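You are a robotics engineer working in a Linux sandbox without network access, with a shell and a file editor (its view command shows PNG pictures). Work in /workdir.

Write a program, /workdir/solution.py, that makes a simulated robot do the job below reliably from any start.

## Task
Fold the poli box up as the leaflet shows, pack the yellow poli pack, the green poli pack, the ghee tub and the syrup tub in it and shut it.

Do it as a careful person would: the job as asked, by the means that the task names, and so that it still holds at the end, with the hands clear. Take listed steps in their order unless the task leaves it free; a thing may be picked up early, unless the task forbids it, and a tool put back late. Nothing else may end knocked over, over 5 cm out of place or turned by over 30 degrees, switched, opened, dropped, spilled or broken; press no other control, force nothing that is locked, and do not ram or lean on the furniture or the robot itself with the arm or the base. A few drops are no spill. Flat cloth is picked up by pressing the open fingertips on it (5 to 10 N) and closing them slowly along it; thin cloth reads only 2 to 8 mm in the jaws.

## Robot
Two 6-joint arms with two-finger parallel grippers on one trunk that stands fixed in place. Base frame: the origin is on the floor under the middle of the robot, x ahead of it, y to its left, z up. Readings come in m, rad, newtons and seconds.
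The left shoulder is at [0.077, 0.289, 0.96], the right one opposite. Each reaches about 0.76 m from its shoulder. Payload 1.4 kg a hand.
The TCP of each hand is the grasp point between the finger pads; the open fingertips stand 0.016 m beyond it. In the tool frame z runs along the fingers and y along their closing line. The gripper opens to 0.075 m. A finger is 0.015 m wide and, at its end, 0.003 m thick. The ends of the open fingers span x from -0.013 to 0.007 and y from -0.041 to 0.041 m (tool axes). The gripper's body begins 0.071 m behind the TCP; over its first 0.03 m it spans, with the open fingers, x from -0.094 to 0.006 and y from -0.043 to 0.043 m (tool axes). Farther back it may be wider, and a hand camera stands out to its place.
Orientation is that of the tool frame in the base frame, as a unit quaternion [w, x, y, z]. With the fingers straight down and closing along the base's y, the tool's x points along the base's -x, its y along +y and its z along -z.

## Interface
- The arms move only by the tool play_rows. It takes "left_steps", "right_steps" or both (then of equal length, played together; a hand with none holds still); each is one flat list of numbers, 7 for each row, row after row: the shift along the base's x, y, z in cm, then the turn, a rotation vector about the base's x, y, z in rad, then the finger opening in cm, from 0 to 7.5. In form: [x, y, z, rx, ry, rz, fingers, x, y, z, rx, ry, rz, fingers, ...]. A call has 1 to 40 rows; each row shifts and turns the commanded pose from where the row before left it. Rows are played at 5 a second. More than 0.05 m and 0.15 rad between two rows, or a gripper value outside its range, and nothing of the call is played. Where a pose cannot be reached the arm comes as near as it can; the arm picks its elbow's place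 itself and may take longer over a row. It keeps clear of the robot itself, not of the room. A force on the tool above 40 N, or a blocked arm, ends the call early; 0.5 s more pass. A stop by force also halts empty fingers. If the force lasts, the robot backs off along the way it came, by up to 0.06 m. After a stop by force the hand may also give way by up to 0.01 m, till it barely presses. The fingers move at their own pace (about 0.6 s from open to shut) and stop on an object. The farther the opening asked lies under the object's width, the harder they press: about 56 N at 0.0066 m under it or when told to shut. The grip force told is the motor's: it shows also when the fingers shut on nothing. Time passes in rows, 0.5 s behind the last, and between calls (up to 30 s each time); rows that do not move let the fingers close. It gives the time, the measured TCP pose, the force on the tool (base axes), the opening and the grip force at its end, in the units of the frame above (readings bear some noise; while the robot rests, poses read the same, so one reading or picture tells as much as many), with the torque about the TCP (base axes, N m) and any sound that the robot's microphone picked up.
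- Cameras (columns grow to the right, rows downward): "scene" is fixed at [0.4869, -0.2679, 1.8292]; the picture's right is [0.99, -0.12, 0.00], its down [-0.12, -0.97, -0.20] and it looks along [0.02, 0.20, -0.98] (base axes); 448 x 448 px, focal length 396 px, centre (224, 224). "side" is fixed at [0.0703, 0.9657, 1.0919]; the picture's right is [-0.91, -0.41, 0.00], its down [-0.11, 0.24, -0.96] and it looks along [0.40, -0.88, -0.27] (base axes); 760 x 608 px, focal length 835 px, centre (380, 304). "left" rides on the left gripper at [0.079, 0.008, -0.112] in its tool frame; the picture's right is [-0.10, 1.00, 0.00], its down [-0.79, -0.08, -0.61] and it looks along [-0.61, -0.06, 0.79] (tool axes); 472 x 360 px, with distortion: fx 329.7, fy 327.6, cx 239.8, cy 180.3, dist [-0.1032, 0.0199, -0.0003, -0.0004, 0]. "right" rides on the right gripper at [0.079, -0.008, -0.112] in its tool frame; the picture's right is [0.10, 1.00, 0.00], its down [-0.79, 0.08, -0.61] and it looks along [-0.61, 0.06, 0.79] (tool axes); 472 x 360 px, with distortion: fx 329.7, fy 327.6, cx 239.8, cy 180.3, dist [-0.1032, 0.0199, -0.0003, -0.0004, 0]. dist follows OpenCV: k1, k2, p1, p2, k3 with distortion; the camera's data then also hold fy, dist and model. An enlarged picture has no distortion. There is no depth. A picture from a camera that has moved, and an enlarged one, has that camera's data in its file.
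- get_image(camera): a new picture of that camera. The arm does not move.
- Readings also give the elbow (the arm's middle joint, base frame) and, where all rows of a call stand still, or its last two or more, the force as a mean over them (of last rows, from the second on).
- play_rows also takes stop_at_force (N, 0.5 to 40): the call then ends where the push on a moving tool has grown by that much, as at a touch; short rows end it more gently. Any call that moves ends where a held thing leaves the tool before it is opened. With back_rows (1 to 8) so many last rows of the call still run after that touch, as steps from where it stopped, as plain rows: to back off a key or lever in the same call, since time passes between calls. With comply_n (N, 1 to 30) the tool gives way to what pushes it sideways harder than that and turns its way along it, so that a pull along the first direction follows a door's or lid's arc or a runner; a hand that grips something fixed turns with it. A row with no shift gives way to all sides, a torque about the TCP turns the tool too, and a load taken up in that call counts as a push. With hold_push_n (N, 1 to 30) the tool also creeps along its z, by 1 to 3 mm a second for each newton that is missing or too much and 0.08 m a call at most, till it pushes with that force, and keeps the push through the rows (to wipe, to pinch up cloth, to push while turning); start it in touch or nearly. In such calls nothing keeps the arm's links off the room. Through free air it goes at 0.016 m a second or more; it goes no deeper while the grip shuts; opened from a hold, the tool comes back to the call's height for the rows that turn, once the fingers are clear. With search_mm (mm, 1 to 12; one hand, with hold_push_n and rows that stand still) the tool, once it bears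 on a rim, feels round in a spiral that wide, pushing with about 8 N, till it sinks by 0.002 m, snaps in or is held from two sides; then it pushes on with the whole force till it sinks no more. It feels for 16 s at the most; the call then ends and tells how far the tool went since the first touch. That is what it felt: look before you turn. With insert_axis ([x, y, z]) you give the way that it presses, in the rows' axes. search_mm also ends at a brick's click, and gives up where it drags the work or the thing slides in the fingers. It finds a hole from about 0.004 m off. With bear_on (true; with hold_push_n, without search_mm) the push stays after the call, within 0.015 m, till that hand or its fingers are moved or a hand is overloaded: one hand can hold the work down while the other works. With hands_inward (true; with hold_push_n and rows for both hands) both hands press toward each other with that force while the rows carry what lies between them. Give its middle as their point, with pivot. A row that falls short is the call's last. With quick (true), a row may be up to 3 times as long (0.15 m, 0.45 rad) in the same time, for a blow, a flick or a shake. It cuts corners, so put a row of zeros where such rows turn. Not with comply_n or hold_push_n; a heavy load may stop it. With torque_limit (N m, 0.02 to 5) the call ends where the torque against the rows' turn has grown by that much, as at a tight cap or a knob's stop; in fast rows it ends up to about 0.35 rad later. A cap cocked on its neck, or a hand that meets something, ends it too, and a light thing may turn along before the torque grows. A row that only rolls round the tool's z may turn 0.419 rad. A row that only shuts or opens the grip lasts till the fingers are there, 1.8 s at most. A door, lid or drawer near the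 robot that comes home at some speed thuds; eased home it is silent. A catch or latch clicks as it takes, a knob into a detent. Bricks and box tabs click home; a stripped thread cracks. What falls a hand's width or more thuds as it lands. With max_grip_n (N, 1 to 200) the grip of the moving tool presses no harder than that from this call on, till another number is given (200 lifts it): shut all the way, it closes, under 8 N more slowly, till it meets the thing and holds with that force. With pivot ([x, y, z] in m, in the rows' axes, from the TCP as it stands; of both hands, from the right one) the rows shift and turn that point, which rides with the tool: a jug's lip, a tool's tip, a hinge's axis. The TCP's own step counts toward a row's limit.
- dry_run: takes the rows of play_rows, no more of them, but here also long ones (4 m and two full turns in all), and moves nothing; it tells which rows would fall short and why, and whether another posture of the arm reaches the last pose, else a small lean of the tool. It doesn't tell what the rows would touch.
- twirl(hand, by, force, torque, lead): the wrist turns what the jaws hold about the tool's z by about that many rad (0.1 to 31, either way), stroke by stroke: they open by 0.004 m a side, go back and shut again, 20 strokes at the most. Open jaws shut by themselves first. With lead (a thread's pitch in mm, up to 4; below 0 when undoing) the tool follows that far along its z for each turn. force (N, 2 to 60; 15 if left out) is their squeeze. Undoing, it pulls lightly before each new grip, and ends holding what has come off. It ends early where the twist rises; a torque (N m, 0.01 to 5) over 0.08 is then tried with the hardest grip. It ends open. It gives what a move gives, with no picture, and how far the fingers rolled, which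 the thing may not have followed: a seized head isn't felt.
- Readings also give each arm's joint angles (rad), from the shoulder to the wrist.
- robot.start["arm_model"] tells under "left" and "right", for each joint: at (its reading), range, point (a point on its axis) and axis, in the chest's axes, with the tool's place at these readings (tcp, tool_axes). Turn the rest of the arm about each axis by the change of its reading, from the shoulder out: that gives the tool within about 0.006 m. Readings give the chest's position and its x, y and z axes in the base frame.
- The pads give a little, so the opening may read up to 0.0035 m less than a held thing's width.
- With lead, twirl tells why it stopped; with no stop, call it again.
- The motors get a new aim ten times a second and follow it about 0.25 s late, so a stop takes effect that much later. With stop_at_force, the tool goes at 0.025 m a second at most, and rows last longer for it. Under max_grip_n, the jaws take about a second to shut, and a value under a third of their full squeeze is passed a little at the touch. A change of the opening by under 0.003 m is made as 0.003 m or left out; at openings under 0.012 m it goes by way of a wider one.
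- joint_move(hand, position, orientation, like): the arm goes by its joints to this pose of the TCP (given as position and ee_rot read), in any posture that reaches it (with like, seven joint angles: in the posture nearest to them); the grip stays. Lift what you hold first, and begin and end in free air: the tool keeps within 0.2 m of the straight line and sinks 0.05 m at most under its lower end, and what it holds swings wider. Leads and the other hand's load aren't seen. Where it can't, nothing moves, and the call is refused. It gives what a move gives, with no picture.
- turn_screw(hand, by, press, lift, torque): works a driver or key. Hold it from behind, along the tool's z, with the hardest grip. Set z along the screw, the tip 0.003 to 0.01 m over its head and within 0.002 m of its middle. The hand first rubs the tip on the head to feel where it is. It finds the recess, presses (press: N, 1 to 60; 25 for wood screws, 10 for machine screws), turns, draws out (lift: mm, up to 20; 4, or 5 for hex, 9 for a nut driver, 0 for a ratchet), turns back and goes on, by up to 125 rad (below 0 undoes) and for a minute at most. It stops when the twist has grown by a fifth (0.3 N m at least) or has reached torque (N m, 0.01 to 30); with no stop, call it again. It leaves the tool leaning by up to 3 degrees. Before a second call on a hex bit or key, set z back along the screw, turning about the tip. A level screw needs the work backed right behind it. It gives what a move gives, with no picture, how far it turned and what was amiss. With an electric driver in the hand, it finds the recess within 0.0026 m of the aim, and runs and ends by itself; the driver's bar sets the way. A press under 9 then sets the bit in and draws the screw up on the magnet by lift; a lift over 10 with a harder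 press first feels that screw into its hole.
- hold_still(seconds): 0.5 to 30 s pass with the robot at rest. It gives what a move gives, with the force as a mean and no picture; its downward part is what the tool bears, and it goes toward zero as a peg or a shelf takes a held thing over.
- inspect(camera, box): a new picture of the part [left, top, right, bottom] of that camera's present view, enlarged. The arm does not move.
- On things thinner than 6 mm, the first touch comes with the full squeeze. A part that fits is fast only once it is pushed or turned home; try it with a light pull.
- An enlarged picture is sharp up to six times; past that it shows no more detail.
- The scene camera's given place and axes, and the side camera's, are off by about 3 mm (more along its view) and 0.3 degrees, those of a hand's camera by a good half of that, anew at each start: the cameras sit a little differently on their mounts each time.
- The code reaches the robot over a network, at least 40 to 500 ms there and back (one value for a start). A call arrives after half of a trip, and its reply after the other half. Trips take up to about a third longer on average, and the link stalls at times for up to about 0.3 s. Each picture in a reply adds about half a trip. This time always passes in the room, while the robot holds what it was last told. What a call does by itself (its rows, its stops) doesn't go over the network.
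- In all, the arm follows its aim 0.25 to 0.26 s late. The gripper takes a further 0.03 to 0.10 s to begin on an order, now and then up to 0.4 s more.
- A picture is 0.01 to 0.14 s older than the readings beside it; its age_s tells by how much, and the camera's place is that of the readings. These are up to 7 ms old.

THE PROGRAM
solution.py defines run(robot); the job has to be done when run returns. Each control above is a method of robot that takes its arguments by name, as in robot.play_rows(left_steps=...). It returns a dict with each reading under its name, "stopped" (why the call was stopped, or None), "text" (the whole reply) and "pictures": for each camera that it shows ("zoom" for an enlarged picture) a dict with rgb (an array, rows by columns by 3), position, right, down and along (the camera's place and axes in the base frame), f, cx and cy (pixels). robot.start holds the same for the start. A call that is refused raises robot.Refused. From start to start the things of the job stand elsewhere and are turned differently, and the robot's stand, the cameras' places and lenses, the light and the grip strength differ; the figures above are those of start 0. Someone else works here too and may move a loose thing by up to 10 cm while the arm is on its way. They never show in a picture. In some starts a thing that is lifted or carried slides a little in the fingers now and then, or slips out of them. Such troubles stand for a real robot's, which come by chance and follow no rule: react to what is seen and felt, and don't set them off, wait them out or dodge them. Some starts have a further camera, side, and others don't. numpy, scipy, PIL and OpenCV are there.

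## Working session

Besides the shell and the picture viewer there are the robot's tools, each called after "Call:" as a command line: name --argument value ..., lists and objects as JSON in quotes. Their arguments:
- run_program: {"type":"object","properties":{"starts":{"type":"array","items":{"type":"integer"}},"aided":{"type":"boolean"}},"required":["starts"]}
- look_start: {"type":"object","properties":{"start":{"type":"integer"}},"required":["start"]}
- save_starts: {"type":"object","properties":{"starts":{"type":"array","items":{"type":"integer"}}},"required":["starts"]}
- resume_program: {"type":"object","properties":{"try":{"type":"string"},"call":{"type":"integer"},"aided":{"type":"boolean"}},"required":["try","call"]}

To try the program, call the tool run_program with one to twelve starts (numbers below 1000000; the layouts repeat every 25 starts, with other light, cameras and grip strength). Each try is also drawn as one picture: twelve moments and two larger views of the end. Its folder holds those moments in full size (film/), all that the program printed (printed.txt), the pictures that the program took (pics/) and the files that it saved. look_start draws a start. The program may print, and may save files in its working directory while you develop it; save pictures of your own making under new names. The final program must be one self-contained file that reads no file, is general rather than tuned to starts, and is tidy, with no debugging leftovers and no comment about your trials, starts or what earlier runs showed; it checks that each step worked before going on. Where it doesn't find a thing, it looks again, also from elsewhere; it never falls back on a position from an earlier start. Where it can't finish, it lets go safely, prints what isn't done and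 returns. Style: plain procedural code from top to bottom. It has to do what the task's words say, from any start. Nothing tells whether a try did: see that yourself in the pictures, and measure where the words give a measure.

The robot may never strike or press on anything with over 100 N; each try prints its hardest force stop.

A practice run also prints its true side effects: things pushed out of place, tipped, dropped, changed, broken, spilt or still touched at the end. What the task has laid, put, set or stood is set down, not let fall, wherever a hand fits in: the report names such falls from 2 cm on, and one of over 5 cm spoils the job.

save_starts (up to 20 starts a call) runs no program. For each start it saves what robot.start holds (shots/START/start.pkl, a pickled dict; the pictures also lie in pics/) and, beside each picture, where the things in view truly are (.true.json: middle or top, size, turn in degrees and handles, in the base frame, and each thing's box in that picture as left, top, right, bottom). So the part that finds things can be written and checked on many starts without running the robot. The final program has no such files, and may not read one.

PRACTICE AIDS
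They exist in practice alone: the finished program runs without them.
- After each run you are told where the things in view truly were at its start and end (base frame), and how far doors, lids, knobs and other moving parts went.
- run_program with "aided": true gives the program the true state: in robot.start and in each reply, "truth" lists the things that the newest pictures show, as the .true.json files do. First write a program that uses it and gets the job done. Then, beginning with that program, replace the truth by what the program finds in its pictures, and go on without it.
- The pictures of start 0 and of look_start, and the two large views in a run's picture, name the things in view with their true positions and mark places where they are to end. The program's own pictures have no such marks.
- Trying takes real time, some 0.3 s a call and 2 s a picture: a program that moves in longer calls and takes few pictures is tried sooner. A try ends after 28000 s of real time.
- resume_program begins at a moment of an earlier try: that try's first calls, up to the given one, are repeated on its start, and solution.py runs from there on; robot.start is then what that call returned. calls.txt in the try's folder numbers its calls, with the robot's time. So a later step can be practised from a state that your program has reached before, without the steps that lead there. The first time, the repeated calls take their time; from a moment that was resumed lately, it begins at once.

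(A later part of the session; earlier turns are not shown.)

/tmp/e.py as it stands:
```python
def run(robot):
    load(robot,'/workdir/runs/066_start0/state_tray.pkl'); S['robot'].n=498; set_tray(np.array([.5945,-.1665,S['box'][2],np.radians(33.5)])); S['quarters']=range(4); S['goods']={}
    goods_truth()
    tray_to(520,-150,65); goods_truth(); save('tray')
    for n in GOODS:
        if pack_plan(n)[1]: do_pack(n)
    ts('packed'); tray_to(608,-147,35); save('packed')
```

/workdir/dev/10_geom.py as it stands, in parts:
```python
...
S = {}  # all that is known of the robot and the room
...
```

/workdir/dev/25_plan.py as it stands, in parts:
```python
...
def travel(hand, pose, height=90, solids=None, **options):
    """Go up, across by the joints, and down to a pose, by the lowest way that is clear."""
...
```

```bash
cd /workdir; cat dev/57_lid.py dev/60_pack.py dev/65_shut.py dev/90_dbg.py
```

```text
def exerting(pose, point, force, moment=(0, 0, 0)):
    """The pose with a force at a point and a moment, given in the box frame."""
    B = box_axes()
    return (*pose[:3], np.r_[B @ force, np.cross(to_world(point) - pose[0], B @ force) + B @ moment])


def tilt_stroke(name, y, lean, flip, end):
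    """The fingers take a side and stand the box on its back, so that the table folds the back wall."""
    sx = np.sign(PANELS[name][1][0])

    def pose(tilt, opening=0.0, back=0.0, share=0.0):
        held = pinching(name, (sx * 113, y), 90 + sx * (90 - lean), flip, opening, back, base=tilt)
        return exerting(held, (0, 96.5, 0), -EZ * 2.5 * share, -EX * 0.3 * share)

    return ([pose(0, 30, 50), pose(0, 30), pose(0)], [pose(a, share=1) for a in np.linspace(0, end, 11)[1:]],
            [pose(a, share=max(0.0, a / end * 2 - 1)) for a in np.linspace(end, 0, 11)[1:]], [pose(0, 30), pose(0, 30, 50)])


def tilt_job(end):
    works = []
    for name in ("left side", "right side"):
        for y in (-10, 25, 45, 65):
            for flip in (-1, 1):
                for lean in (10, 22, 34, 46, 58):
                    come, fold, back, go = strokes = tilt_stroke(name, y, lean, flip, end)
                    keys = come[:2] + fold[1::2] + back[4:5] + go
                    works += [(abs(lean - end / 2) / 8, hand, keys, strokes) for hand in HANDS]
    rest = {"back wall": springs_back_to(end - 5)}
    states = [{}, {}] + [{"base": a, "back wall": a} for a in np.r_[np.linspace(0, end, 6)[1:], end / 2]] + [rest, rest]
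    return works, sweeping(states, ("left side", "right side")), [], [], *states[2::2]


def lid_state(total):
    """How the back wall and the lid share a push that brings the lid to this angle from the table."""
    wall, lid = S["angles"]["back wall"], S["angles"]["lid"]
    first = min(1.0, (total - wall - lid) / (90 - wall + 11 + 0.6 * lid))
    return {"back wall": wall + (90 - wall) * first, "lid": total - wall - (90 - wall) * first}


def on_lid(x, length, state):
    """A point on the outside of the lid, so far from its crease, and the way in which it is pushed shut."""
    R, t = panel_frames({**S["angles"], **state})["lid"]
    return R @ [x, 144.6 + length, 0] + t, R[:, 2]


def lid_stroke(x, axes, totals):
    """The shut fingers take the lid by its end and push it over."""
    def pose(total, share, off=0.0):
        length = np.interp(total, (90, 150), (195, 120)) if total > 90 else 223
        point, normal = on_lid(x, length, lid_state(total))
        tip = point + axes[:, 2] * 28 * (total <= 90) + EY * (5 + off)
        return tool(tip, axes, 0, force=normal * share * TORQUE * 180 / length)

    rest = S["angles"]["back wall"] + S["angles"]["lid"]
    return [pose(totals[0], 0, 25)] + [pose(a, 0.8) for a in totals[1:]], [pose(a, 0.3) for a in totals[-2:3:-1]] + [pose(65, 0, 30)]


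def lid_job(end):
    totals = np.linspace(S["angles"]["back wall"] + S["angles"]["lid"], end, 9)
    works = []
    for x in (-50, 0, 50):
        for roll in range(0, 360, 45):
            for lean in (-30, 0, 30):
                for tilt in (0, 20):
                    strokes = lid_stroke(x, turn(EX, -tilt) @ turn(EY, lean) @ turn(EZ, roll) @ DOWN, totals)
                    works += [(abs(lean) / 6 + abs(x) / 25 + tilt / 10, hand, strokes[0], strokes) for hand in HANDS]
    states = [lid_state(a) for a in totals]
    places = [(abs(x) / 30, x, y) for x in (-40, 0, 40) for y in (-50, -30, -10)]
    return works, sweeping(states, ("lid", "lid flap")), holds_at(places, 12), sweeping(states), *states[::2]


def roll_stroke(name, tip, way, flip, end, yielding={}):
    """The fingers take a panel and turn it about its crease; the panels that bear it give way to the angles given."""
    rest, last = S["angles"][name], springs_back_to(end)

    def state(angle, share):
        return {name: angle, **{k: S["angles"][k] + (v - S["angles"][k]) * share for k, v in yielding.items()}}

    def pose(angle, share=0.0, opening=0.0, back=0.0):
        return pinching(name, tip, way, flip, opening, back, **state(angle, share))

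    fold, back = np.linspace((rest, 0), (end, 1), 13)[1:], np.linspace((end, 1), (last, 0), 7)[1:]
    strokes = ([pose(rest, 0, 45, 40), pose(rest, 0, 45), pose(rest)], [pose(*a) for a in fold], [pose(*a) for a in back],
               [pose(last, 0, 25), pose(last, 0, 25, 40)])
    return strokes, strokes[0][:2] + strokes[1][1::2] + strokes[3][1:], [state(*a) for a in [(rest, 0)] * 2 + [*fold[1::2], (last, 0)]]


def base_places():
    return [(0, x, y) for x in (-50, 0, 50) for y in (-55, -20, 20)]


def wing_job(name, end):
    sx, works = np.sign(PANELS[name][1][0]), []
    for lean in (-8, 0, 8):
        strokes, keys, states = roll_stroke(name, (sx * 114, 286), -90 - sx * lean, -sx, end)
        works += [(abs(lean) / 4, hand, keys, strokes) for hand in HANDS]
    return works, sweeping(states, (name, "lid"), ("lid flap",)), holds_at(base_places(), 10), sweeping(states), *states[::3]


def flap_job(end):
    works = []
    for x in (-40, 0, 40):
        for flip in (-1, 1):
            for lean in (-30, -15, 0, 15, 30):
                strokes, keys, states = roll_stroke("lid flap", (x, 344), lean - 90, flip, end, {"back wall": S["angles"]["back wall"] - 15})
                works += [(abs(lean) / 6 + abs(x) / 25, hand, keys, strokes) for hand in HANDS]
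    return works, sweeping(states, ("lid flap", "lid")), holds_at(base_places(), 10), sweeping(states), *states[::3]


# ---------------------------------------------------------------- packing

PACK, TUB, TRAY = np.array([62.5, 23, 13]), np.array([21, 21, 15.5]), np.array([130, 100, 6])  # half sizes
# in the order of packing: half size and place in the box
GOODS = {"yellow poli pack": (PACK, (0, -46)), "green poli pack": (PACK, (0, 10)),
         "ghee tub": (TUB, (-36, 60)), "syrup tub": (TUB, (36, 60))}
GRIP_HEIGHT = 10.0  # of the fingertips above the bottom of what they hold
TILTS = (-25, -14, 0, 14, 28)


def on_thing(thing, point, axes, opening):
    """The pose with the fingertips at a point, given in the frame of a thing."""
    M = rot(EZ * thing[3])
    return thing[:3] + M @ (point - axes[:, 2] * TIP) * MM, M @ axes, float(opening), NO_LOAD


def solid(thing, half):
    return block(thing[:3] + EZ * half[2] * MM, rot(EZ * thing[3]), half * MM)


def pick_options(name):
    half, options = GOODS[name][0], []
    for tilt in TILTS:
        for yaw, sway in [(y, s) for y in (0, 180) for s in (-9, 0, 9)] if half is PACK else [(y, 0) for y in range(0, 360, 30)]:
            axes = turn(EZ, yaw) @ turn(EX, sway) @ turn(EY, tilt) @ DOWN
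            grip = on_thing(S["goods"][name], EZ * GRIP_HEIGHT, axes, 2 * half[1] + 20)
            options += [(abs(tilt) / 4 + abs(sway), hand, [raised(grip, 95), grip], tilt) for hand in HANDS]
    return options


def goal(name, quarter):
    """Where a thing is to lie, with the rows in the box turned by so many right angles."""
    return np.r_[to_world(turn(EZ, 90 * quarter) @ [*GOODS[name][1], CARD]), S["box"][3] + quarter * np.pi / 2]


def place_options(name):
    half, options = GOODS[name][0], []
    for tilt in TILTS:
        for quarter in S["quarters"]:
            for yaw in (0, 180) if half is PACK else (90, 270):
                axes = turn(EZ, yaw) @ turn(EY, max(tilt, -18)) @ DOWN
                grip = on_thing(goal(name, quarter), EZ * GRIP_HEIGHT, axes, 2 * half[1] + 7)
                options += [(0, hand, [raised(grip, 95), grip], (tilt, quarter)) for hand in HANDS]
    return options


def pack_plan(name):
    """The merit of the best way to take a thing and lay it in the box, and the two options."""
    tray = S["room"].pop("tray")
    others = [solid(thing, GOODS[k][0]) for k, thing in S["goods"].items() if k != name]
    picks, places = rank(pick_options(name), panels() + others, 10), rank(place_options(name), panels(), 4)
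    S["room"]["tray"] = tray
    pairs = [(a[0] + b[0], a[1], b[1]) for a in picks for b in places if a[1][1] == b[1][1] and a[1][3] == b[1][3][0]]
    return max(pairs, key=lambda pair: pair[0], default=(-np.inf, None, None))


def rim_options(target):
    """A hand and a place on the tray's rim by which it can be brought to a new pose."""
    tray, options = S["tray"], []
    rim = [(x * 128, y, 90) for x in (-1, 1) for y in (-70, 0, 70)] + [(x, y * 98, 0) for y in (-1, 1) for x in (-100, -45, 45, 100)]
    for x, y, yaw in rim:
        inside = placed([(x, y, 10)], tray[None])[0, 0]
        if all((A @ inside - b).max() > 0.019 for A, b in (solid(v, GOODS[k][0]) for k, v in S["goods"].items())):
            for flip in (0, 180):
                for tilt, sway in [(t, 0) for t in (-42, -28, -14, 0, 20)] + [(0, -12), (0, 12), (-20, -12), (-20, 12)]:
                    axes = turn(EZ, yaw + flip) @ turn(EX, sway) @ turn(EY, tilt) @ DOWN
                    grip = loaded(on_thing(tray, np.array([x, y, 4 + abs(tilt) / 10]), axes, 28), -EZ * 3)
                    path = [raised(grip, 70), grip] + [carried(grip, tray, tray + (target - tray) * s) for s in (0.5, 1)]
                    options += [(abs(tilt) / 6 + abs(sway) / 2, hand, path + [raised(path[-1], 70)], None) for hand in HANDS]
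    return options


def set_tray(pose):
    S["tray"], S["room"]["tray"] = pose, solid(pose, TRAY + [0, 0, 14])


# ---------------------------------------------------------------- shutting

def shut_stroke(x, flip, lean, side):
    """The open fingers straddle the lid's end: the rear one draws the lid down, the front one tucks the flap in."""
    rest = S["angles"]["back wall"] + S["angles"]["lid"]

    def pose(total, length, pitch, off=0.0, down=0.0, tuck=0.0):
        point, normal = on_lid(x, length, lid_state(total))
        axes = turn(EX, pitch) @ turn(EY, side) @ facing(EY, flip)
        tip = point - normal * (off + 1.5)
        held = tool(tip, axes, 75, (0, flip * 39, TIP), normal * down)
        return (*held[:3], held[3] + exerting(held, tip - 78 * flip * axes[:, 1], np.cross(EX, -normal) * -tuck)[3])

    draw = []
    for total in np.linspace(rest, 160, 8):
        pitch = np.interp(total, (rest, 160), (lean, -2))
        overhang = np.radians(max(0.0, pitch + 90 - total))
        draw.append(pose(total, np.interp(total, (110, 160), (183 - 24 * np.cos(overhang), 150)), pitch, 24 * np.sin(overhang), 0.5))
    start = (draw[0][0] + box_axes()[:, 1] * 0.035, *draw[0][1:])
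    tuck = [pose(160, 129, -2, down=2), pose(160, 116, 0, down=2, tuck=7), pose(160, 104, 2, down=2, tuck=11), pose(165, 104, 7, down=2, tuck=11),
            pose(170, 104, 12, down=2, tuck=11)]
    press = [pose(171, 112, 10, down=3), pose(171, 132, 2, down=4), pose(176, 132, 0, down=8), pose(180, 132, 0, down=12)]
    return [start] + draw, tuck, press


def backing_options():
    options = []
    for x in (-30, 0, 30):
        for lean in (0, 8, 16):
            for side in (-25, 0, 25):
                for roll in (-30, 0, 30, 150, 180, 210):
                    axes = turn(EX, -lean) @ turn(EY, side) @ turn(EZ, roll) @ DOWN
                    pose = tool((x, 103, 38), axes, 0, force=-EY * 10)
                    options += [(max(0, lean - 8) + abs(side) / 8 + (roll % 180 > 0), hand, [pose], (0, 1, 3)) for hand in HANDS]
    return options


def shut_job():
    works = []
    for x in (-30, 0, 30):
        for flip in (-1, 1):
            for lean in (0, 18, 35):
                for side in (-20, 0, 20):
                    draw, tuck, press = strokes = shut_stroke(x, flip, lean, side)
                    works += [(lean / 6 + abs(side) / 2 + abs(x) / 15, hand, [draw[0], draw[3], draw[5], *tuck[::2], press[-1]], strokes) for hand in HANDS]
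    rest = S["angles"]["back wall"] + S["angles"]["lid"]
    return works, [], backing_options(), [], *[lid_state(a) for a in np.linspace(rest, 180, 5)]

import pickle, time
np.set_printoptions(precision=1, suppress=True, linewidth=200)
LOG = []
def dump(): pickle.dump(LOG, open('log.pkl', 'wb'))
class Counter:
    def __init__(s, r, n=0): s.r = r; s.n = n; s.start = getattr(r, "start", None); s.Refused = getattr(r, "Refused", None)
    def __getattr__(s, k):
        def f(**kw):
            s.n += 1
            s.last = getattr(s.r, k)(**kw)
            if k == 'play_rows' and not s.last['stopped'] and 'out of reach' not in s.last['text']:
                for h in HANDS:
                    LOG.append((h, s.n, h + '_steps' in kw, S['sent'][h], S['lead'][h], S['aim'][h], joints(h, s.last), s.last[h + '_position'], s.last[h + '_ee_rot'], s.last[h + '_wrist_force'], s.last[h + '_moment']))
            return s.last
        return f
def save(tag):
    print('SAVED', tag, 'call', S['robot'].n)
    pickle.dump(({k: v for k, v in S.items() if k != 'robot'}, S['robot'].n), open(f'state_{tag}.pkl', 'wb'))
def load(robot, path):
    d, n = pickle.load(open(path, 'rb')); S.update(d); S.setdefault('room', {}); S.setdefault('unsure', set()); S.setdefault('angles', dict.fromkeys(PANELS, 0.0)); S['robot'] = Counter(robot, n)
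SHORT = lambda n: ''.join(w[0] for w in n.split()[2:]).upper()
def angles(tag='', cam='scene'):
    if cam == 'scene': scene_picture(to_world([[-150, -200, 0], [150, -200, 0], [-150, 200, 0], [150, 200, 0]])); r = S['robot'].last
    elif cam == 'side': r = side()
    else: r = S['robot'].get_image(camera=cam)
    T = r.get('truth', [])
    b = [t for t in T if t['name'] == 'poli box']
    print(tag, '#%d' % S['robot'].n, ' '.join(f"{SHORT(t['name'])}={t['now']:.0f}" for t in T if 'now' in t and abs(t['now']) > .6), [(to_box(t['centre']).round(), round(t['yaw'] - np.degrees(S['box'][3]), 1), t['tilt']) for t in b])
def side(at=None, size=None):
    at, size = at or S.get('look', (0, 0, 40)), size or S.get('size', 0.3)
    c = camera_of(S['side']); P = to_world(at); u = project(c, P); s = size / 2 * c['f'] / ((P - c['position']) @ c['axes'][:, 2])
    H, W = c['rgb'].shape[:2]; s = min(s, H / 2 - 1); u = np.clip(u, s, [W - s, H - s])
    return S['robot'].inspect(camera='side', box=[int(u[0] - s), int(u[1] - s), int(u[0] + s), int(u[1] + s)])
def show(h, tag=''):
    p, R = true_pose(h)[:2]; a = S['aim'][h]; B = box_axes()
    print(tag, h[0], 'tip', to_box(p + R[:, 2] * TIP * MM), 'lag', (p - a[0]) @ B / MM, 'rot', np.degrees(rotvec(R @ a[1].T)) @ B, 'F', felt(h)[:3] @ B, 'gap %.1f' % (S['reply'][h + '_finger_gap'] / MM), S['reply']['stopped'] or '', [l for l in S['reply']['text'].split('\n') if 'sound' in l or 'click' in l or 'short' in l] or '')
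def setup(robot):
    begin(Counter(robot)); S['room'] = {}; S['angles'] = dict.fromkeys(PANELS, 0.0); S['side'] = robot.start['pictures'].get('side')
    S['flat edges'] = flat_edges(); S['sights'] = []; S['cal']['scene'] = np.zeros(6)
    first = camera_of(robot.start['pictures']['scene']); first['hidden'] = robot_mask(first, robot.start)
    retract()
    S['scene'] = scene_picture(); S['scene']['hidden'] = robot_mask(S['scene'], S['reply'])
    S['box'], score = find_blank(S['scene'], TABLE); S['first'] = first
    read_room([first, S['scene']])
    S['traypic'] = scene_picture(S['tray'][0] + np.array([(1, 1, 0), (1, -1, 0), (-1, 1, 0), (-1, -1, 0)]) * 0.15)
    sight_blank(scene_picture(to_world([[-150, -210, 0], [150, -210, 0], [-150, 370, 0], [150, 370, 0]])), 12)
    solve_calibration()
    for h in HANDS:
        calibrate(h, 6); park(h)
    print(S['box'] * [1000, 1000, 1000, 57.296], score)
    save('cal')
def tips(h, t=''):
    p, R = true_pose(h)[:2]; g = S['reply'][h + '_finger_gap'] / MM
    print(t, 'tips', to_box(p + R @ [0, -g / 2, 16] * MM), to_box(p + R @ [0, g / 2, 16] * MM), 'F', felt(h)[:3] @ box_axes(), 'gap %.1f grip %.1f' % (g, S['reply'][h + '_finger_force']), S['reply']['stopped'] or '')
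def truth(cam='scene'):
    if cam == 'scene': scene_picture(to_world([[-150, -200, 0], [150, -200, 0], [-150, 200, 0], [150, 200, 0]])); r = S['robot'].last
    elif cam == 'side': r = side()
    else: r = S['robot'].get_image(camera=cam)
    return r.get('truth', [])
def tsync(tag='', cam='side'):
    T = truth(cam); b = [t for t in T if t['name'] == 'poli box']
    if b:
        v = np.r_[b[0]['centre'][:2], 0, np.radians(b[0]['yaw'])]
        if 'toff' not in S: S['toff'] = S['box'] - v
        old = S['box'].copy(); S['box'] = v + S['toff']
        d = (S['box'] - old) * [1000, 1000, 1000, 57.3]
    print(tag, '#%d' % S['robot'].n, ' '.join(f"{SHORT(t['name'])}={t['now']:.0f}" for t in T if 'now' in t and t['name'][9:] in PANELS and abs(t['now'] - S['angles'][t['name'][9:]]) > .9), ('moved', d[[0, 1, 3]].round().tolist(), 'tilt', b[0]['tilt']) if b and (np.abs(d).max() > 1.1 or b[0]['tilt']) else '')
    return {t['name'][9:]: t['now'] for t in T if 'now' in t}
def fp(panel, p, **ang):
    A = {n: 0.0 for n in PANELS}; A.update({k.replace('_', ' '): v for k, v in ang.items()})
    R, t = panel_frames(A)[panel]; return R @ np.array(p, float) + t
def check(h, poses, tag=''):
    r = [inverse(h, *p[:2])[1] for p in poses]
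    if min(r) < 0.02: print('ROOM', tag, h, np.round(r, 2).tolist())
def desc(o):
    if o is None: return None
    p,R=o[2][min(1,len(o[2])-1)][:2]; q=inverse(o[1],p,R)[0]
    return '%s c%.0f %s t%d r%d'%(o[1][0],o[0],to_box(p+R[:,2]*.016).round().astype(int).tolist(),np.degrees(np.arccos(-R[2,2])),np.degrees(q[5]))
def ts(tag='', cam=None):
    r = tsync(tag, cam or ('side' if S.get('side') else 'scene')); S['angles'].update({k: v for k, v in r.items() if k in PANELS}); return r
def lag(h):
    p, R = true_pose(h)[:2]; a = S['aim'][h]; B = box_axes()
    return 'lag %s F %s' % (((p + R[:, 2] * .016 - a[0] - a[1][:, 2] * .016) @ B / MM).round().astype(int), (felt(h)[:3] @ B).round().astype(int))
def do_ear(name):
    m, w, hold = ready(lambda: ear_job(name)); print(name, m, desc(w), desc(hold)); h = w[1]; come, fold, back, go = w[3]
    take_hold(hold); travel(h, come[0], 80); move(h, come[1], step=8); play({h: [come[2]] * 4}); ts('  g%.1f' % gap(h))
    move(h, *fold, step=10); ts('  ' + lag(h)); move(h, *back, step=10); play({h: [go[0]] * 3}); move(h, go[1], step=12)
    S['angles'][name] = 84
    park(h); park(hold[1]); ts('rest'); ts('rest', 'scene')
def drag1(h, d):
    hold = rank([o for o in holds_at([(0, 0, 0)], 9) if o[1] == h], panels())[0][1]; take_hold(hold); p = S['aim'][h]
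    move(h, loaded((p[0] + np.r_[d, 0] * MM, *p[1:]), np.r_[unit(d) * 3.2, -9]), step=12); move(h, (*S['aim'][h][:3], NO_LOAD)); park(h); ts('dragged')
def do_pry(name):
    m, w, _ = ready(lambda: pry_job(name)); h = w[1]; down, lift, away = w[3]; print('pry', name, round(m), desc(w))
    travel(h, down[0], 70); move(h, *down[1:], step=6)
    play({h: [(p, R, 0.0, f) for p, R, _, f in lift]}, max_grip_n=14); print('  gap %.1f grip %.1f' % (gap(h), S['reply'][h + '_finger_force']))
    S['aim'][h] = (*S['aim'][h][:2], gap(h), S['aim'][h][3])
    move(h, *away, step=10, max_grip_n=200); park(h); ts('  rest')
def do_side(name):
    m, w, hold = ready(lambda: side_job(name)); print(name, round(m), desc(w), desc(hold)); h = w[1]; stroke = w[3]
    take_hold(hold); travel(h, stroke[0], 60)
    for part in (stroke[:7], stroke[7:11], stroke[11:16]):
        bad = work(h, part, hold); ts('  ' + lag(h))
        if bad: raise Trouble(bad)
    work(h, stroke[16:], hold, 8)
    park(h); park(hold[1]); ts('rest')
def steps(h, poses, hold, n=1, step=5.0):
    for k in range(0, len(poses), n):
        bad = work(h, poses[k:k + n], hold, step); p, R = true_pose(h)[:2]
        ts('  %d %s g%.0f/%.0f' % (k, lag(h), gap(h), S['aim'][h][2]))
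        if bad: raise Trouble(bad)
def bx(b): return np.round(b * [1000, 1000, 0, 57.3])[[0, 1, 3]].astype(int).tolist()
def ready(job, good=52):
    r = plan(job)
    for k in range(2):
        if r[0] < good - 25 * k:
            m, box, option = best_station(job); print('station %.0f %.0f' % (r[0], m), box is not None and bx(box), desc(option))
            if m > r[0] + 4:
                drag(option, S['box'], box); S['box']=box; park(option[1]); ts('  dragged', 'scene'); r = plan(job)
    return r
def room(i):
    r = pickle.load(open('/workdir/tmp/rooms.pkl', 'rb'))[i]; S.update({k: r[k] for k in ('room', 'free', 'top', 'tray')})
def near(): 
    T=truth('side' if S.get('side') else 'scene'); return ' '.join(f"{SHORT(t['name'])}={t['now']:.0f}" for t in T if 'now' in t)
def goto(x,y,yaw):
    box=np.array([x*MM,y*MM,S['box'][2],np.radians(yaw)]); o=plan(lambda: drag_job(box))[1]; drag(o,S['box'],box); S['box']=box; park(o[1]); ts('  dragged','scene')
def do_roll(name,job,end,dwell=0.5):
    m, w, hold = ready(job); print(name, round(m), desc(w), desc(hold)); h = w[1]; come, fold, back, go = w[3]
    take_hold(hold); travel(h, come[0], 80); move(h, come[1], step=8); play({h: [come[2]] * 4}); ts('  g%.1f' % gap(h))
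    move(h, *fold, step=10); S['robot'].hold_still(seconds=dwell); ts('  g%.1f ' % gap(h) + lag(h)); move(h, *back, step=10); play({h: [go[0]] * 3}); ts('  open'); move(h, go[1], step=12)
    S['angles'][name]=springs_back_to(end); ts('  off')
    park(h); park(hold[1]); ts('rest')
def goods_truth():
    r=S['robot'].get_image(camera='scene'); S.setdefault('goods',{}); T=[t for t in r['truth'] if t['name'] in('poli pack','ghee tub','syrup tub')]
    for t in T:
        v=np.r_[t['centre'],np.radians(t['yaw'])]+S['toff']*[1,1,0,1]; v[2]-=t['size'][2]/2; n=t['name']
        if n=='poli pack':
            u=np.array(t['box'],float); im=r['pictures']['scene']['rgb'][int(u[1]):int(u[3]),int(u[0]):int(u[2])].astype(float)
            n='yellow poli pack' if ((im[...,0]>150)&(im[...,2]<.45*im[...,0])&(im[...,1]>.55*im[...,0])).mean()>.022 else 'green poli pack'
        S['goods'][n]=v
    print('  goods',{k[:2]:(to_box(v[:3]).round().tolist(),round(np.degrees(v[3]-S['box'][3]))) for k,v in S['goods'].items()},[t.get('tilt') for t in T])
def do_pack(name):
    m,pick,place=pack_plan(name); print(name,m,desc(pick),desc(place),pick[3],place[3]); h=pick[1]; S['quarters']=[place[3][1]]
    above,grip=pick[2]; travel(h,above); f0=felt(h); move(h,grip,step=8); play({h:[(*grip[:2],0.,NO_LOAD)]*7},max_grip_n=12); print('  gap %.1f grip %.1f'%(gap(h),S['reply'][h+'_finger_force']))
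    move(h,(*above[:2],0.,NO_LOAD),step=10); print('  gap %.1f'%gap(h),lag(h),felt(h)[:3],f0[:3])
    above,grip=place[2]; travel(h,(*above[:2],0.,NO_LOAD),110); move(h,(*grip[:2],0.,NO_LOAD),step=6); print('  down',lag(h))
    play({h:[grip]*3},max_grip_n=200); move(h,above,step=8); S['goods'][name]=goal(name,place[3][1]); park(h); goods_truth()
def tray_to(x,y,yaw):
    t=np.array([x*MM,y*MM,S['box'][2],np.radians(yaw)]); b=S['room'].pop('tray'); r=rank(rim_options(t),panels()); print('tray',r[0][0],desc(r[0][1])); S['room']['tray']=b
    drag(r[0][1],S['tray'],t); set_tray(t); park(r[0][1][1])
    for k,v in S['goods'].items(): pass
```

```bash
cd /workdir; cat dev/30_see.py dev/40_cal.py dev/42_room.py; cat dev/build.sh
```

```text
# ---------------------------------------------------------------- pictures

def camera_of(picture):
    cam = dict(picture)
    cam["position"] = np.array(picture["position"], float)
    cam["axes"] = Rotation.from_matrix(np.array([picture[k] for k in ("right", "down", "along")], float).T).as_matrix()
    return cam


def moved(cam, M, t):
    return dict(cam, position=M @ cam["position"] + t, axes=M @ cam["axes"])


def nudged(cam, v):
    """The camera shifted and turned by v, in its own axes."""
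    return dict(cam, position=cam["position"] + cam["axes"] @ v[:3], axes=cam["axes"] @ rot(v[3:]))


def project(cam, points):
    """Pixel indices of points; those far outside the view land outside the picture."""
    d = (points - cam["position"]) @ cam["axes"]
    depth = np.maximum(d[..., 2], 0.005)
    x, y = d[..., 0] / depth, d[..., 1] / depth
    if cam.get("dist") is not None:
        r2 = np.minimum(x * x + y * y, 1.6)
        gain = 1 + cam["dist"][0] * r2 + cam["dist"][1] * r2 * r2
        x, y = x * gain, y * gain
    return np.stack([cam["f"] * x + cam["cx"] - 0.5, cam.get("fy", cam["f"]) * y + cam["cy"] - 0.5], -1)


def sample(image, uv):
    return ndimage.map_coordinates(image, [uv[..., 1], uv[..., 0]], order=1)


def gripper_parts(opening):
    """Corners (tool frame, mm) of convex pieces that make up the gripper."""
    parts = []
    for s in (-1, 1):
        g = opening / 2
        parts.append([(x, s * (g + y), z) for x, y, z in (
            (-8, 0, 16), (6, 0, 16), (-8, 3, 16), (6, 3, 16), (-56, 0, -37), (-56, 16, -37),
            (8, 0, -71), (8, 26, -71), (-94, 0, -71), (-94, 26, -71), (-94, 0, -58), (-94, 26, -58))])
    parts.append([(x, y, z) for x in (-94, 8) for y in (-52, 52) for z in (-71, -100)])
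    return [np.array(part, float) for part in parts]


def paint(mask, cam, corners):
    """Mark what a convex thing covers in a picture."""
    points = np.vstack([np.linspace(a, b, 4) for a in corners for b in corners])
    points = points[(points - cam["position"]) @ cam["axes"][:, 2] > 0.012]
    if len(points) > 2:
        hull = cv2.convexHull(np.clip(project(cam, points), -3000, 3000).astype(np.int32))
        cv2.fillConvexPoly(mask, hull, 1)


def hand_picture(hand):
    """A picture of a hand's camera, placed by the readings, with its own fingers masked."""
    cam = camera_of(S["robot"].get_image(camera=hand)["pictures"][hand])
    p, R = read_pose(hand)
    mask = np.zeros(cam["rgb"].shape[:2], np.uint8)
    for part in gripper_parts(gap(hand)):
        paint(mask, cam, p + part * MM @ R.T)
    cam.update(hand=hand, q=joints(hand), tool=(p, R), hidden=cv2.dilate(mask, np.ones((15, 15))) > 0)
    return cam


def corrected(cam, cal=None):
    """A camera put where it truly is."""
    if "hand" in cam:
        cal = S["cal"][cam["hand"]] if cal is None else cal
        p0, R0 = cam["tool"]
        p1, R1 = forward(cam["hand"], cam["q"] + joint_errors(cam["hand"], cam["q"], cal=cal))[:2]
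        return nudged(moved(cam, R1 @ R0.T, p1 - R1 @ R0.T @ p0), cal[12:])
    return nudged(cam, S["cal"]["scene"] if cal is None else cal)


def scene_picture(points=None):
    """A picture of the scene camera, enlarged to the given points."""
    if points is None:
        cam = camera_of(S["robot"].get_image(camera="scene")["pictures"]["scene"])
    else:
        uv = project(S["scene"], points)
        size = S["scene"]["rgb"].shape[0]
        half = int(np.clip((uv.max(0) - uv.min(0)).max() / 2 + 6, size / 12, size / 2))
        u, v = np.clip((uv.max(0) + uv.min(0)) / 2, half, size - half).astype(int).tolist()
        reply = S["robot"].inspect(camera="scene", box=[u - half, v - half, u + half, v + half])
        cam = camera_of(reply["pictures"]["zoom"])
    cam["hidden"] = np.zeros(cam["rgb"].shape[:2], bool)
    return cam


def slopes(cam, blur=0.8):
    """The gradient of the logarithm of the blue channel, in which card stands out against wood."""
    gy, gx = np.gradient(ndimage.gaussian_filter(np.log(cam["rgb"][..., 2].astype(np.float32) + 20), blur))
    gx[cam["hidden"]] = gy[cam["hidden"]] = 0
    return gx, gy


PLAN = (0.0, -0.8, 0.003, 334, 534)  # the table plan: x and y of its corner, m a cell, cells along x and y


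def plan_points(z):
    x, y = np.meshgrid(np.arange(PLAN[3]), np.arange(PLAN[4]), indexing="ij")
    return np.stack([PLAN[0] + x * PLAN[2], PLAN[1] + y * PLAN[2], np.full(x.shape, z)], -1)


def plan_view(cam, z):
    """The picture laid on the level plane at height z."""
    uv = project(cam, plan_points(z)).astype(np.float32)
    return cv2.remap(np.ascontiguousarray(cam["rgb"]), uv[..., 0], uv[..., 1], cv2.INTER_LINEAR).astype(np.float32)


def find_blank(cam, table):
    """Search the whole table for the flat blank's outline. Gives its pose and how well it fits."""
    view = plan_view(cam, table + CARD * MM)
    pale = ndimage.gaussian_filter(np.log((view[..., 2] + 8) / (view[..., 0] + 8)) + 0.4 * np.log(view[..., 1] + 8), 0.7)
    dark = ndimage.binary_dilation(view.max(2) < 40, iterations=1)
    gx, gy = np.gradient(pale)
    weight = ~dark / np.sqrt(gx ** 2 + gy ** 2 + 0.04 ** 2)
    gx, gy = (np.pad(g * weight, 140).astype(np.float32) for g in (gx, gy))
    points, normals = flat_edges()
    best = (-1.0, None)
    for degrees in np.arange(-180, 180, 2.0):
        M = turn(EZ, degrees)
        cells, n = np.round(points @ M.T * MM / PLAN[2]).astype(int) + 140, normals @ M.T
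        score = 0
        for g, k in ((gx, 0), (gy, 1)):
            kernel = np.zeros((281, 281), np.float32)
            np.add.at(kernel, (cells[:, 0], cells[:, 1]), -n[:, k])
            score = score + cv2.matchTemplate(g, kernel, cv2.TM_CCORR)
        i, j = np.unravel_index(score.argmax(), score.shape)
        if score[i, j] > best[0]:
            best = score[i, j], np.array([PLAN[0] + i * PLAN[2], PLAN[1] + j * PLAN[2], table, np.radians(degrees)])
    return best[1], best[0] / len(points)


# ---------------------------------------------------------------- calibration on the flat blank

def edge_normals(cam, points, normals):
    """Pixels of edge points, and the unit normals of the edges in the picture."""
    uv = project(cam, points)
    out = project(cam, points + normals * MM) - uv
    tangent = project(cam, points + np.cross(normals, EZ) * MM) - uv
    across = np.c_[tangent[:, 1], -tangent[:, 0]]
    across *= np.sign((across * out).sum(1))[:, None] / (np.linalg.norm(across, axis=1)[:, None] + 1e-9)
    return uv, across


def fit_blank(cam, reach, doubt):
    """Turn and shift a camera till the flat blank's edges fall on those in its picture.

    Gives the camera, the information matrix of its pose and the number of edge points that were found.
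    """
    points, normals = S["flat edges"]
    points, normals = to_world(points), normals @ box_axes().T
    d = (points - cam["position"]) @ cam["axes"]
    seen = (d[:, 2] > 0.03) & (np.linalg.norm(d, axis=1) < 1.5 * d[:, 2])
    points, normals = points[seen], normals[seen]
    gx, gy = slopes(cam)
    wide_x, wide_y = slopes(cam, 1.7)
    size = np.array(gx.shape[::-1])
    uv, across = edge_normals(cam, points, normals)
    centre, span = np.array([cam["cx"], cam["cy"]]), np.arange(-reach, reach + 1, 2)
    shifts = np.stack(np.meshgrid(span, span), -1).reshape(-1, 2)
    best = (-1e9, 0.0, (0, 0))
    for roll in np.radians(np.arange(-(reach // 6), reach // 6 + 1)) * ("hand" in cam):
        px = np.round((uv - centre) @ rot(EZ * roll)[:2, :2].T + centre + shifts[:, None]).astype(int)
        inside = ((px >= 0) & (px < size)).all(-1)
        px[~inside] = 0
        fall = -(wide_x[px[..., 1], px[..., 0]] * across[:, 0] + wide_y[px[..., 1], px[..., 0]] * across[:, 1])
        score = (np.clip(fall, -0.02, 0.04) * inside).sum(1)
        best = max(best, (score.max(), roll, tuple(shifts[score.argmax()])))
    v = np.array([0, 0, 0, best[2][1] / cam["f"], -best[2][0] / cam["f"], -best[1]])
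    prior = np.diag(np.asarray(doubt) ** -2.0)
    for width in (8, 6, 4, 3, 2, 2):
        uv, across = edge_normals(nudged(cam, v), points, normals)
        offsets = np.arange(-width, width + 0.1, 0.25)
        probe = uv[:, None] + offsets[:, None] * across[:, None]
        fall = -(sample(gx, probe) * across[:, :1] + sample(gy, probe) * across[:, 1:])
        peak = fall.argmax(1)
        found = (fall.max(1) > 0.025) & (peak > 0) & (peak < len(offsets) - 1)
        J = np.stack([((project(nudged(cam, v + e * 1e-4), points) - uv) * across).sum(1) / 1e-4 for e in np.eye(6)], 1)
        step = np.zeros(6)
        for _ in range(5):
            weight = found / (1 + ((offsets[peak] - J @ step) / (width / 4)) ** 2)
            information = J.T @ (J * weight[:, None])
            step = np.linalg.solve(information + prior, J.T @ (weight * offsets[peak]) - prior @ v)
        v += step
    return nudged(cam, v), information, int((weight > 0.4).sum())


def in_box_frame(cam, box):
    R = rot(EZ * box[3])
    return R.T @ (cam["position"] - box[:3]), R.T @ cam["axes"]


def sight_blank(cam, reach):
    """Measure where a camera stands to the blank, and keep that for the calibration."""
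    fitted, information, count = fit_blank(corrected(cam), reach, [0.01] * 3 + [0.06] * 3)
    if count < 50:
        return False
    slack = np.diag(np.array([0.0005] * 3 + [0.0018] * 3) ** 2) * ("hand" in cam)
    spread = np.linalg.inv(information + np.eye(6) * 1e-3) + slack
    bare = {k: cam[k] for k in ("position", "axes", "hand", "q", "tool") if k in cam}
    S["sights"].append((bare, in_box_frame(fitted, S["box"]), np.linalg.cholesky(np.linalg.inv(spread)).T))
    return True


def solve_calibration():
    """The errors of the arms and cameras and the blank's pose that explain all sights best."""
    slots = {"left": np.arange(18), "right": np.arange(18, 36), "scene": np.arange(36, 42)}
    guess = np.r_[ARM_GUESS, ARM_GUESS, np.zeros(6), S["box"][:2], TABLE, S["box"][3]]
    doubt = np.r_[ARM_DOUBT, ARM_DOUBT, 0.003, 0.003, 0.006, [0.005] * 3, 0.1, 0.1, 0.002, 0.5]
    x = np.r_[S["cal"]["left"], S["cal"]["right"], S["cal"]["scene"], S["box"]]

    def miss(x, cam, seen, scale):
        p, R = in_box_frame(corrected(cam, x[slots[cam.get("hand", "scene")]]), x[42:])
        return scale @ np.r_[seen[1].T @ (p - seen[0]), rotvec(seen[1].T @ R)]

    for _ in range(3):
        A, b = np.diag(doubt ** -2.0), (guess - x) / doubt ** 2
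        for sight in S["sights"]:
            r, J = miss(x, *sight), np.zeros((6, len(x)))
            for k in np.r_[slots[sight[0].get("hand", "scene")], 42:46]:
                J[:, k] = (miss(x + np.eye(len(x))[k] * 1e-5, *sight) - r) / 1e-5
            weight = 1 / (1 + r @ r / 60)
            A, b = A + weight * J.T @ J, b - weight * J.T @ r
        x = x + np.linalg.solve(A, b)
    S["cal"].update({name: x[index] for name, index in slots.items()})
    S["box"] = x[42:]
    return [float(np.linalg.norm(miss(x, *sight))) for sight in S["sights"]]


CAMERA = np.array([79.0, 0.0, -112.0])


def calibrate(hand, count):
    """Look at the blank from poses that differ in all joints."""
    rng, poses = np.random.default_rng(0), []
    for _ in range(1500):
        target = to_world([rng.uniform(-90, 90), rng.uniform(-130, 60), 0])
        R = (turn(EZ, heading(hand, target)) @ turn(EY, rng.uniform(-50, 15)) @ turn(EX, rng.uniform(-35, 35))
             @ turn(EZ, rng.uniform(-90, 90)) @ DOWN)
        look = R @ unit([-0.4, 0, 0.9])
        eye = target - look * rng.uniform(0.21, 0.30)
        p = eye - R @ CAMERA * MM
        if look[2] > -0.7 or eye[0] < 0.23 or p[0] < 0.25 or p[2] < TABLE + 0.085:
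            continue
        q, room = inverse(hand, p, R)
        if room > 0.05 and abs(q[5]) < 1.7 and abs(q[3]) < 1.4 and q[2] > 0.45 and assess(hand, [[(p, R, 75.0, NO_LOAD)]], [])[0] > 20:
            poses.append((q, p, R))
        if len(poses) == 50:
            break
    chosen = poses[:1]
    while len(chosen) < min(count, len(poses)):
        chosen.append(max(poses, key=lambda a: min(np.linalg.norm((a[0] - b[0]) * [2, 2, 1, 2, 2, 1]) for b in chosen)))
    for k, (q, p, R) in enumerate(sorted(chosen, key=lambda a: a[0][5])):
        travel(hand, (p, R, 75.0, NO_LOAD), 130 if k == 0 else 0)
        if sight_blank(hand_picture(hand), 36 if k < 2 else 18):
            misses = solve_calibration()
    print(hand, np.round(misses[-count:]))



# ---------------------------------------------------------------- the room

LEAFLET = np.array([0.21, 0.185, 0.258])  # half its width, and how far back and up its sheet slopes


def robot_mask(cam, reply):
    """What the robot covers in a picture of the scene camera."""
    mask = np.zeros(cam["rgb"].shape[:2], np.uint8)
    paint(mask, cam, np.array([(x, y, z) for x in (-0.06, 0.18) for y in (-0.44, 0.44) for z in (0.779, 0.9)]))
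    for hand in HANDS:
        for middle, radius in zip(balls(hand, joints(hand, reply), reply[hand + "_finger_gap"] / MM), RADII):
            size = (radius + 0.012 + 0.01 * (radius > 0.04)) * cam["f"] / ((middle - cam["position"]) @ cam["axes"][:, 2])
            cv2.circle(mask, project(cam, middle).round().astype(int).tolist(), int(size) + 1, 1, -1)
    return mask > 0


def cells(points):
    """Indices of points in the table plan."""
    index = np.round((np.asarray(points)[..., :2] - PLAN[:2]) / PLAN[2]).astype(int)
    return tuple(np.moveaxis(np.clip(index, 0, np.array(PLAN[3:]) - 1), -1, 0))


def fill(outlines):
    """The cells of the table plan within polygons."""
    mask = np.zeros(PLAN[3:], np.uint8)
    for outline in outlines:
        cv2.fillPoly(mask, [np.round((np.asarray(outline)[:, :2] - PLAN[:2]) / PLAN[2]).astype(np.int32)[:, ::-1].copy()], 1)
    return mask > 0


def largest(mask):
    labels = ndimage.label(mask)[0]
    return mask & (labels == np.argmax(np.r_[0, np.bincount(labels.ravel())[1:]]))


def rectangle(mask):
    """The middle, the axes and the half sizes of the least rectangle about cells of the plan."""
    middle, size, degrees = cv2.minAreaRect((np.argwhere(mask) * PLAN[2] + PLAN[:2]).astype(np.float32))
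    return np.array([*middle, TABLE]), turn(EZ, degrees), np.array(size) / 2


def find_leaflet(cams, blank):
    """The middle of the foot of the leaflet's sheet and the way it faces, or None."""
    def rim(out):
        u, v = np.linspace(-0.95, 0.95, 14), np.linspace(0.05, 0.7, 6)
        sides = [np.c_[0 * v + sign * (1 + out), v, v] for sign in (-1, 1)]
        return np.vstack([np.c_[u, 0 * u - out, 0 * u + max(0, -out)], *sides]) * LEAFLET

    u, v = (g.ravel() for g in np.meshgrid(np.linspace(-0.8, 0.8, 6), [0.2, 0.45, 0.7]))
    inner, outer = np.vstack([rim(-0.025), rim(-0.06), np.c_[u, v, v] * LEAFLET]), np.vstack([rim(0.03), rim(0.12)])
    maps = []
    for cam in cams:
        rgb = cam["rgb"].astype(np.float32) / S["paper"]
        white = (rgb[..., 2] > 0.9 * rgb[..., 0]) & (rgb.min(2) > 0.55)
        white = ndimage.gaussian_filter(ndimage.binary_closing(white, iterations=2) * 2.0 - 1, 1.2)
        own = np.zeros(white.shape, np.uint8)
        cv2.fillConvexPoly(own, cv2.convexHull(project(cam, plan_points(TABLE)[blank]).astype(np.int32)), 1)
        maps.append(np.where(cam["hidden"], 0, np.where(own, -1, white)))
    white = np.pad(np.sum(maps, 0) / np.maximum(np.sum(np.array(maps) != 0, 0), 1), 1)

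    def score(poses):
        c, s = np.cos(poses[:, 2:]), np.sin(poses[:, 2:])
        total = 0
        for sign, P in ((1, inner), (-1, outer)):
            world = np.stack([poses[:, :1] + c * P[:, 0] - s * P[:, 1], poses[:, 1:2] + s * P[:, 0] + c * P[:, 1], TABLE + P[:, 2] + 0 * c], -1)
            px = np.clip(project(cams[0], world).round().astype(int) + 1, 0, len(white) - 1)
            total = total + sign * white[px[..., 1], px[..., 0]].sum(1)
        return total

    poses = np.mgrid[0.25:1.0:0.02, -0.5:0.8:0.02, -2.2:0.3:0.08].reshape(3, -1).T
    for step in (0.005, 0.002, 0.002):
        poses = poses[score(poses).argmax()] + np.mgrid[-3:4, -3:4, -3:4].reshape(3, -1).T * step * np.array([1, 1, 4])
    scores = score(poses)
    return poses[scores.argmax()] if scores.max() > 30 else None


def read_room(cams):
    """From pictures of the flat blank on its table: where the table is, and what stands on it."""
    blank = fill([to_world(np.c_[panel[3], np.zeros(len(panel[3]))]) for panel in PANELS.values()])
    views = np.array([plan_view(cam, TABLE) for cam in cams])
    seen = np.array([plan_view(dict(cam, rgb=~cam["hidden"] * np.float32(1)), TABLE) > 0.99 for cam in cams])
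    view = ndimage.gaussian_filter(np.where(seen[-1, ..., None], views[-1], views[0]), (1, 1, 0)) + 4
    seen = seen.any(0)
    S["paper"] = np.median(view[blank & seen], 0)
    tint = np.log(view[..., ::2] / view[..., 1:2])
    ring = ndimage.binary_dilation(blank, iterations=12) & ~ndimage.binary_dilation(blank, iterations=3) & seen
    wood = np.median(tint[ring & (tint[..., 0] - tint[..., 1] > np.log(S["paper"][0] / S["paper"][2]) + 0.12)], 0)
    table = seen & (np.abs(tint - wood) < [0.11, 0.13]).all(-1) & (view[..., 1] > 0.22 * S["paper"][1])
    table = ndimage.binary_opening(table | ndimage.binary_dilation(blank, iterations=2), iterations=2)
    labels = ndimage.label(table)[0]
    table &= np.bincount(labels.ravel())[labels] > 2500
    sure = table & ~ndimage.binary_dilation(blank, iterations=3) | ndimage.binary_erosion(blank, iterations=12)
    top = fill([cv2.convexHull((np.argwhere(sure) * PLAN[2] + PLAN[:2]).astype(np.float32))[:, 0]])
    teal = seen & top & (tint[..., 0] - np.log(S["paper"][0] / S["paper"][1]) < -0.3)
    S["tray"] = rectangle(teal & ndimage.binary_fill_holes(largest(ndimage.binary_closing(teal, iterations=3))))
    middle, axes, half = S["tray"]
    S["room"] = {"tray": block(middle, axes, [*half, 0.04])}
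    feet = [middle + np.array([(1, 1), (1, -1), (-1, -1), (-1, 1)]) * half @ axes[:, :2].T]
    leaflet = find_leaflet(cams, blank)
    if leaflet is not None:
        foot, M = np.array([*leaflet[:2], TABLE]), rot(EZ * leaflet[2])
        A, b = block(foot + M @ (LEAFLET * [0, 0.5, 0.5]), M, LEAFLET * [1, 0.55, 0.53])
        face = M @ unit([0, -LEAFLET[2], LEAFLET[1]])
        S["room"]["leaflet"] = np.vstack([A, face]), np.r_[b, face @ foot + 0.005]
        feet.append(foot + np.array([(1, 0, 0), (1, 1, 0), (-1, 1, 0), (-1, 0, 0)]) * LEAFLET @ M.T)
    things = ndimage.binary_opening(top & seen & ~table & (np.abs(tint - wood) > 0.2).any(-1), iterations=5)
    trunk = np.linalg.norm(plan_points(0), axis=-1) < 0.11
    S["free"] = ndimage.distance_transform_edt(~(fill(feet) | things | trunk)) * PLAN[2] / MM
    S["top"] = ndimage.distance_transform_edt(top) * PLAN[2] / MM
    return table, things, feet


def outline_points(angles, names=PANELS, step=15):
    """Points along the edges of the panels, in the box frame."""
    frames, points = panel_frames(angles), []
    for name in names:
        flat = np.vstack([along_outline(PANELS[name][3], step)[0], PANELS[name][3]])
        points.append(np.c_[flat, np.full(len(flat), CARD / 2)] @ frames[name][0].T + frames[name][1])
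    return np.vstack(points)


def swept(states):
    return np.vstack([outline_points({**S["angles"], **state}, step=25) for state in states])


def placed(points, boxes):
    """Points of the box frame in the base frame, for each of many poses of the box."""
    c, s, (x, y, z) = np.cos(boxes[:, 3:]), np.sin(boxes[:, 3:]), np.asarray(points, float).T * MM
    return np.stack([c * x - s * y, s * x + c * y, z + 0 * c], -1) + boxes[:, None, :3]


def elbow_room(boxes, points):
    """How far (mm) the box's points keep from all things, and its base from the table's edge, at many poses."""
    world = placed(points, boxes)
    gaps = [S["free"][cells(world[:, points[:, 2] < 45])].min(1)]
    for A, b in (SHELF, *S["room"].values()):
        gaps.append((world @ A.T - b).max(-1).min(1) / MM)
    gaps.append(S["top"][cells(placed([(x, y, 0) for x in (-60, 60) for y in (-60, 60)], boxes))].min(1))
    return np.min(gaps, 0)
#!/bin/bash
# usage: dev/build.sh  (experiment on stdin)
cd /workdir; cat dev/[1-9]?_*.py > solution.py; cat >> solution.py; python3 -m py_compile solution.py
```

```bash
cd /workdir; python3 - <<'EOF'
import re
s=open('dev/90_dbg.py').read()
s=s.replace("""            u=np.array(t['box'],float); im=r['pictures']['scene']['rgb'][int(u[1]):int(u[3]),int(u[0]):int(u[2])].astype(float)
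            n='yellow poli pack' if ((im[...,0]>150)&(im[...,2]<.45*im[...,0])&(im[...,1]>.55*im[...,0])).mean()>.022 else 'green poli pack'
""","""            pk=[a for a in T if a['name']=='poli pack']; tb=[np.array(a['centre']) for a in T if a['name']!='poli pack']
            if 'yellow poli pack' in S['goods'] and S.get('gmode'): n=min(('yellow poli pack','green poli pack'),key=lambda k:np.linalg.norm(S['goods'][k][:2]-v[:2]))
            else: n='yellow poli pack' if t is max(pk,key=lambda a:np.linalg.norm(np.array(a['centre'])-np.mean(tb,0))) else 'green poli pack'
""")
s=s.replace("above,grip=pick[2]; travel(h,above); f0","S['gmode']=1; above,grip=pick[2]; travel(h,above); f0")
open('dev/90_dbg.py','w').write(s)
EOF
dev/build.sh < /tmp/e.py
```

```text
(no output)
```

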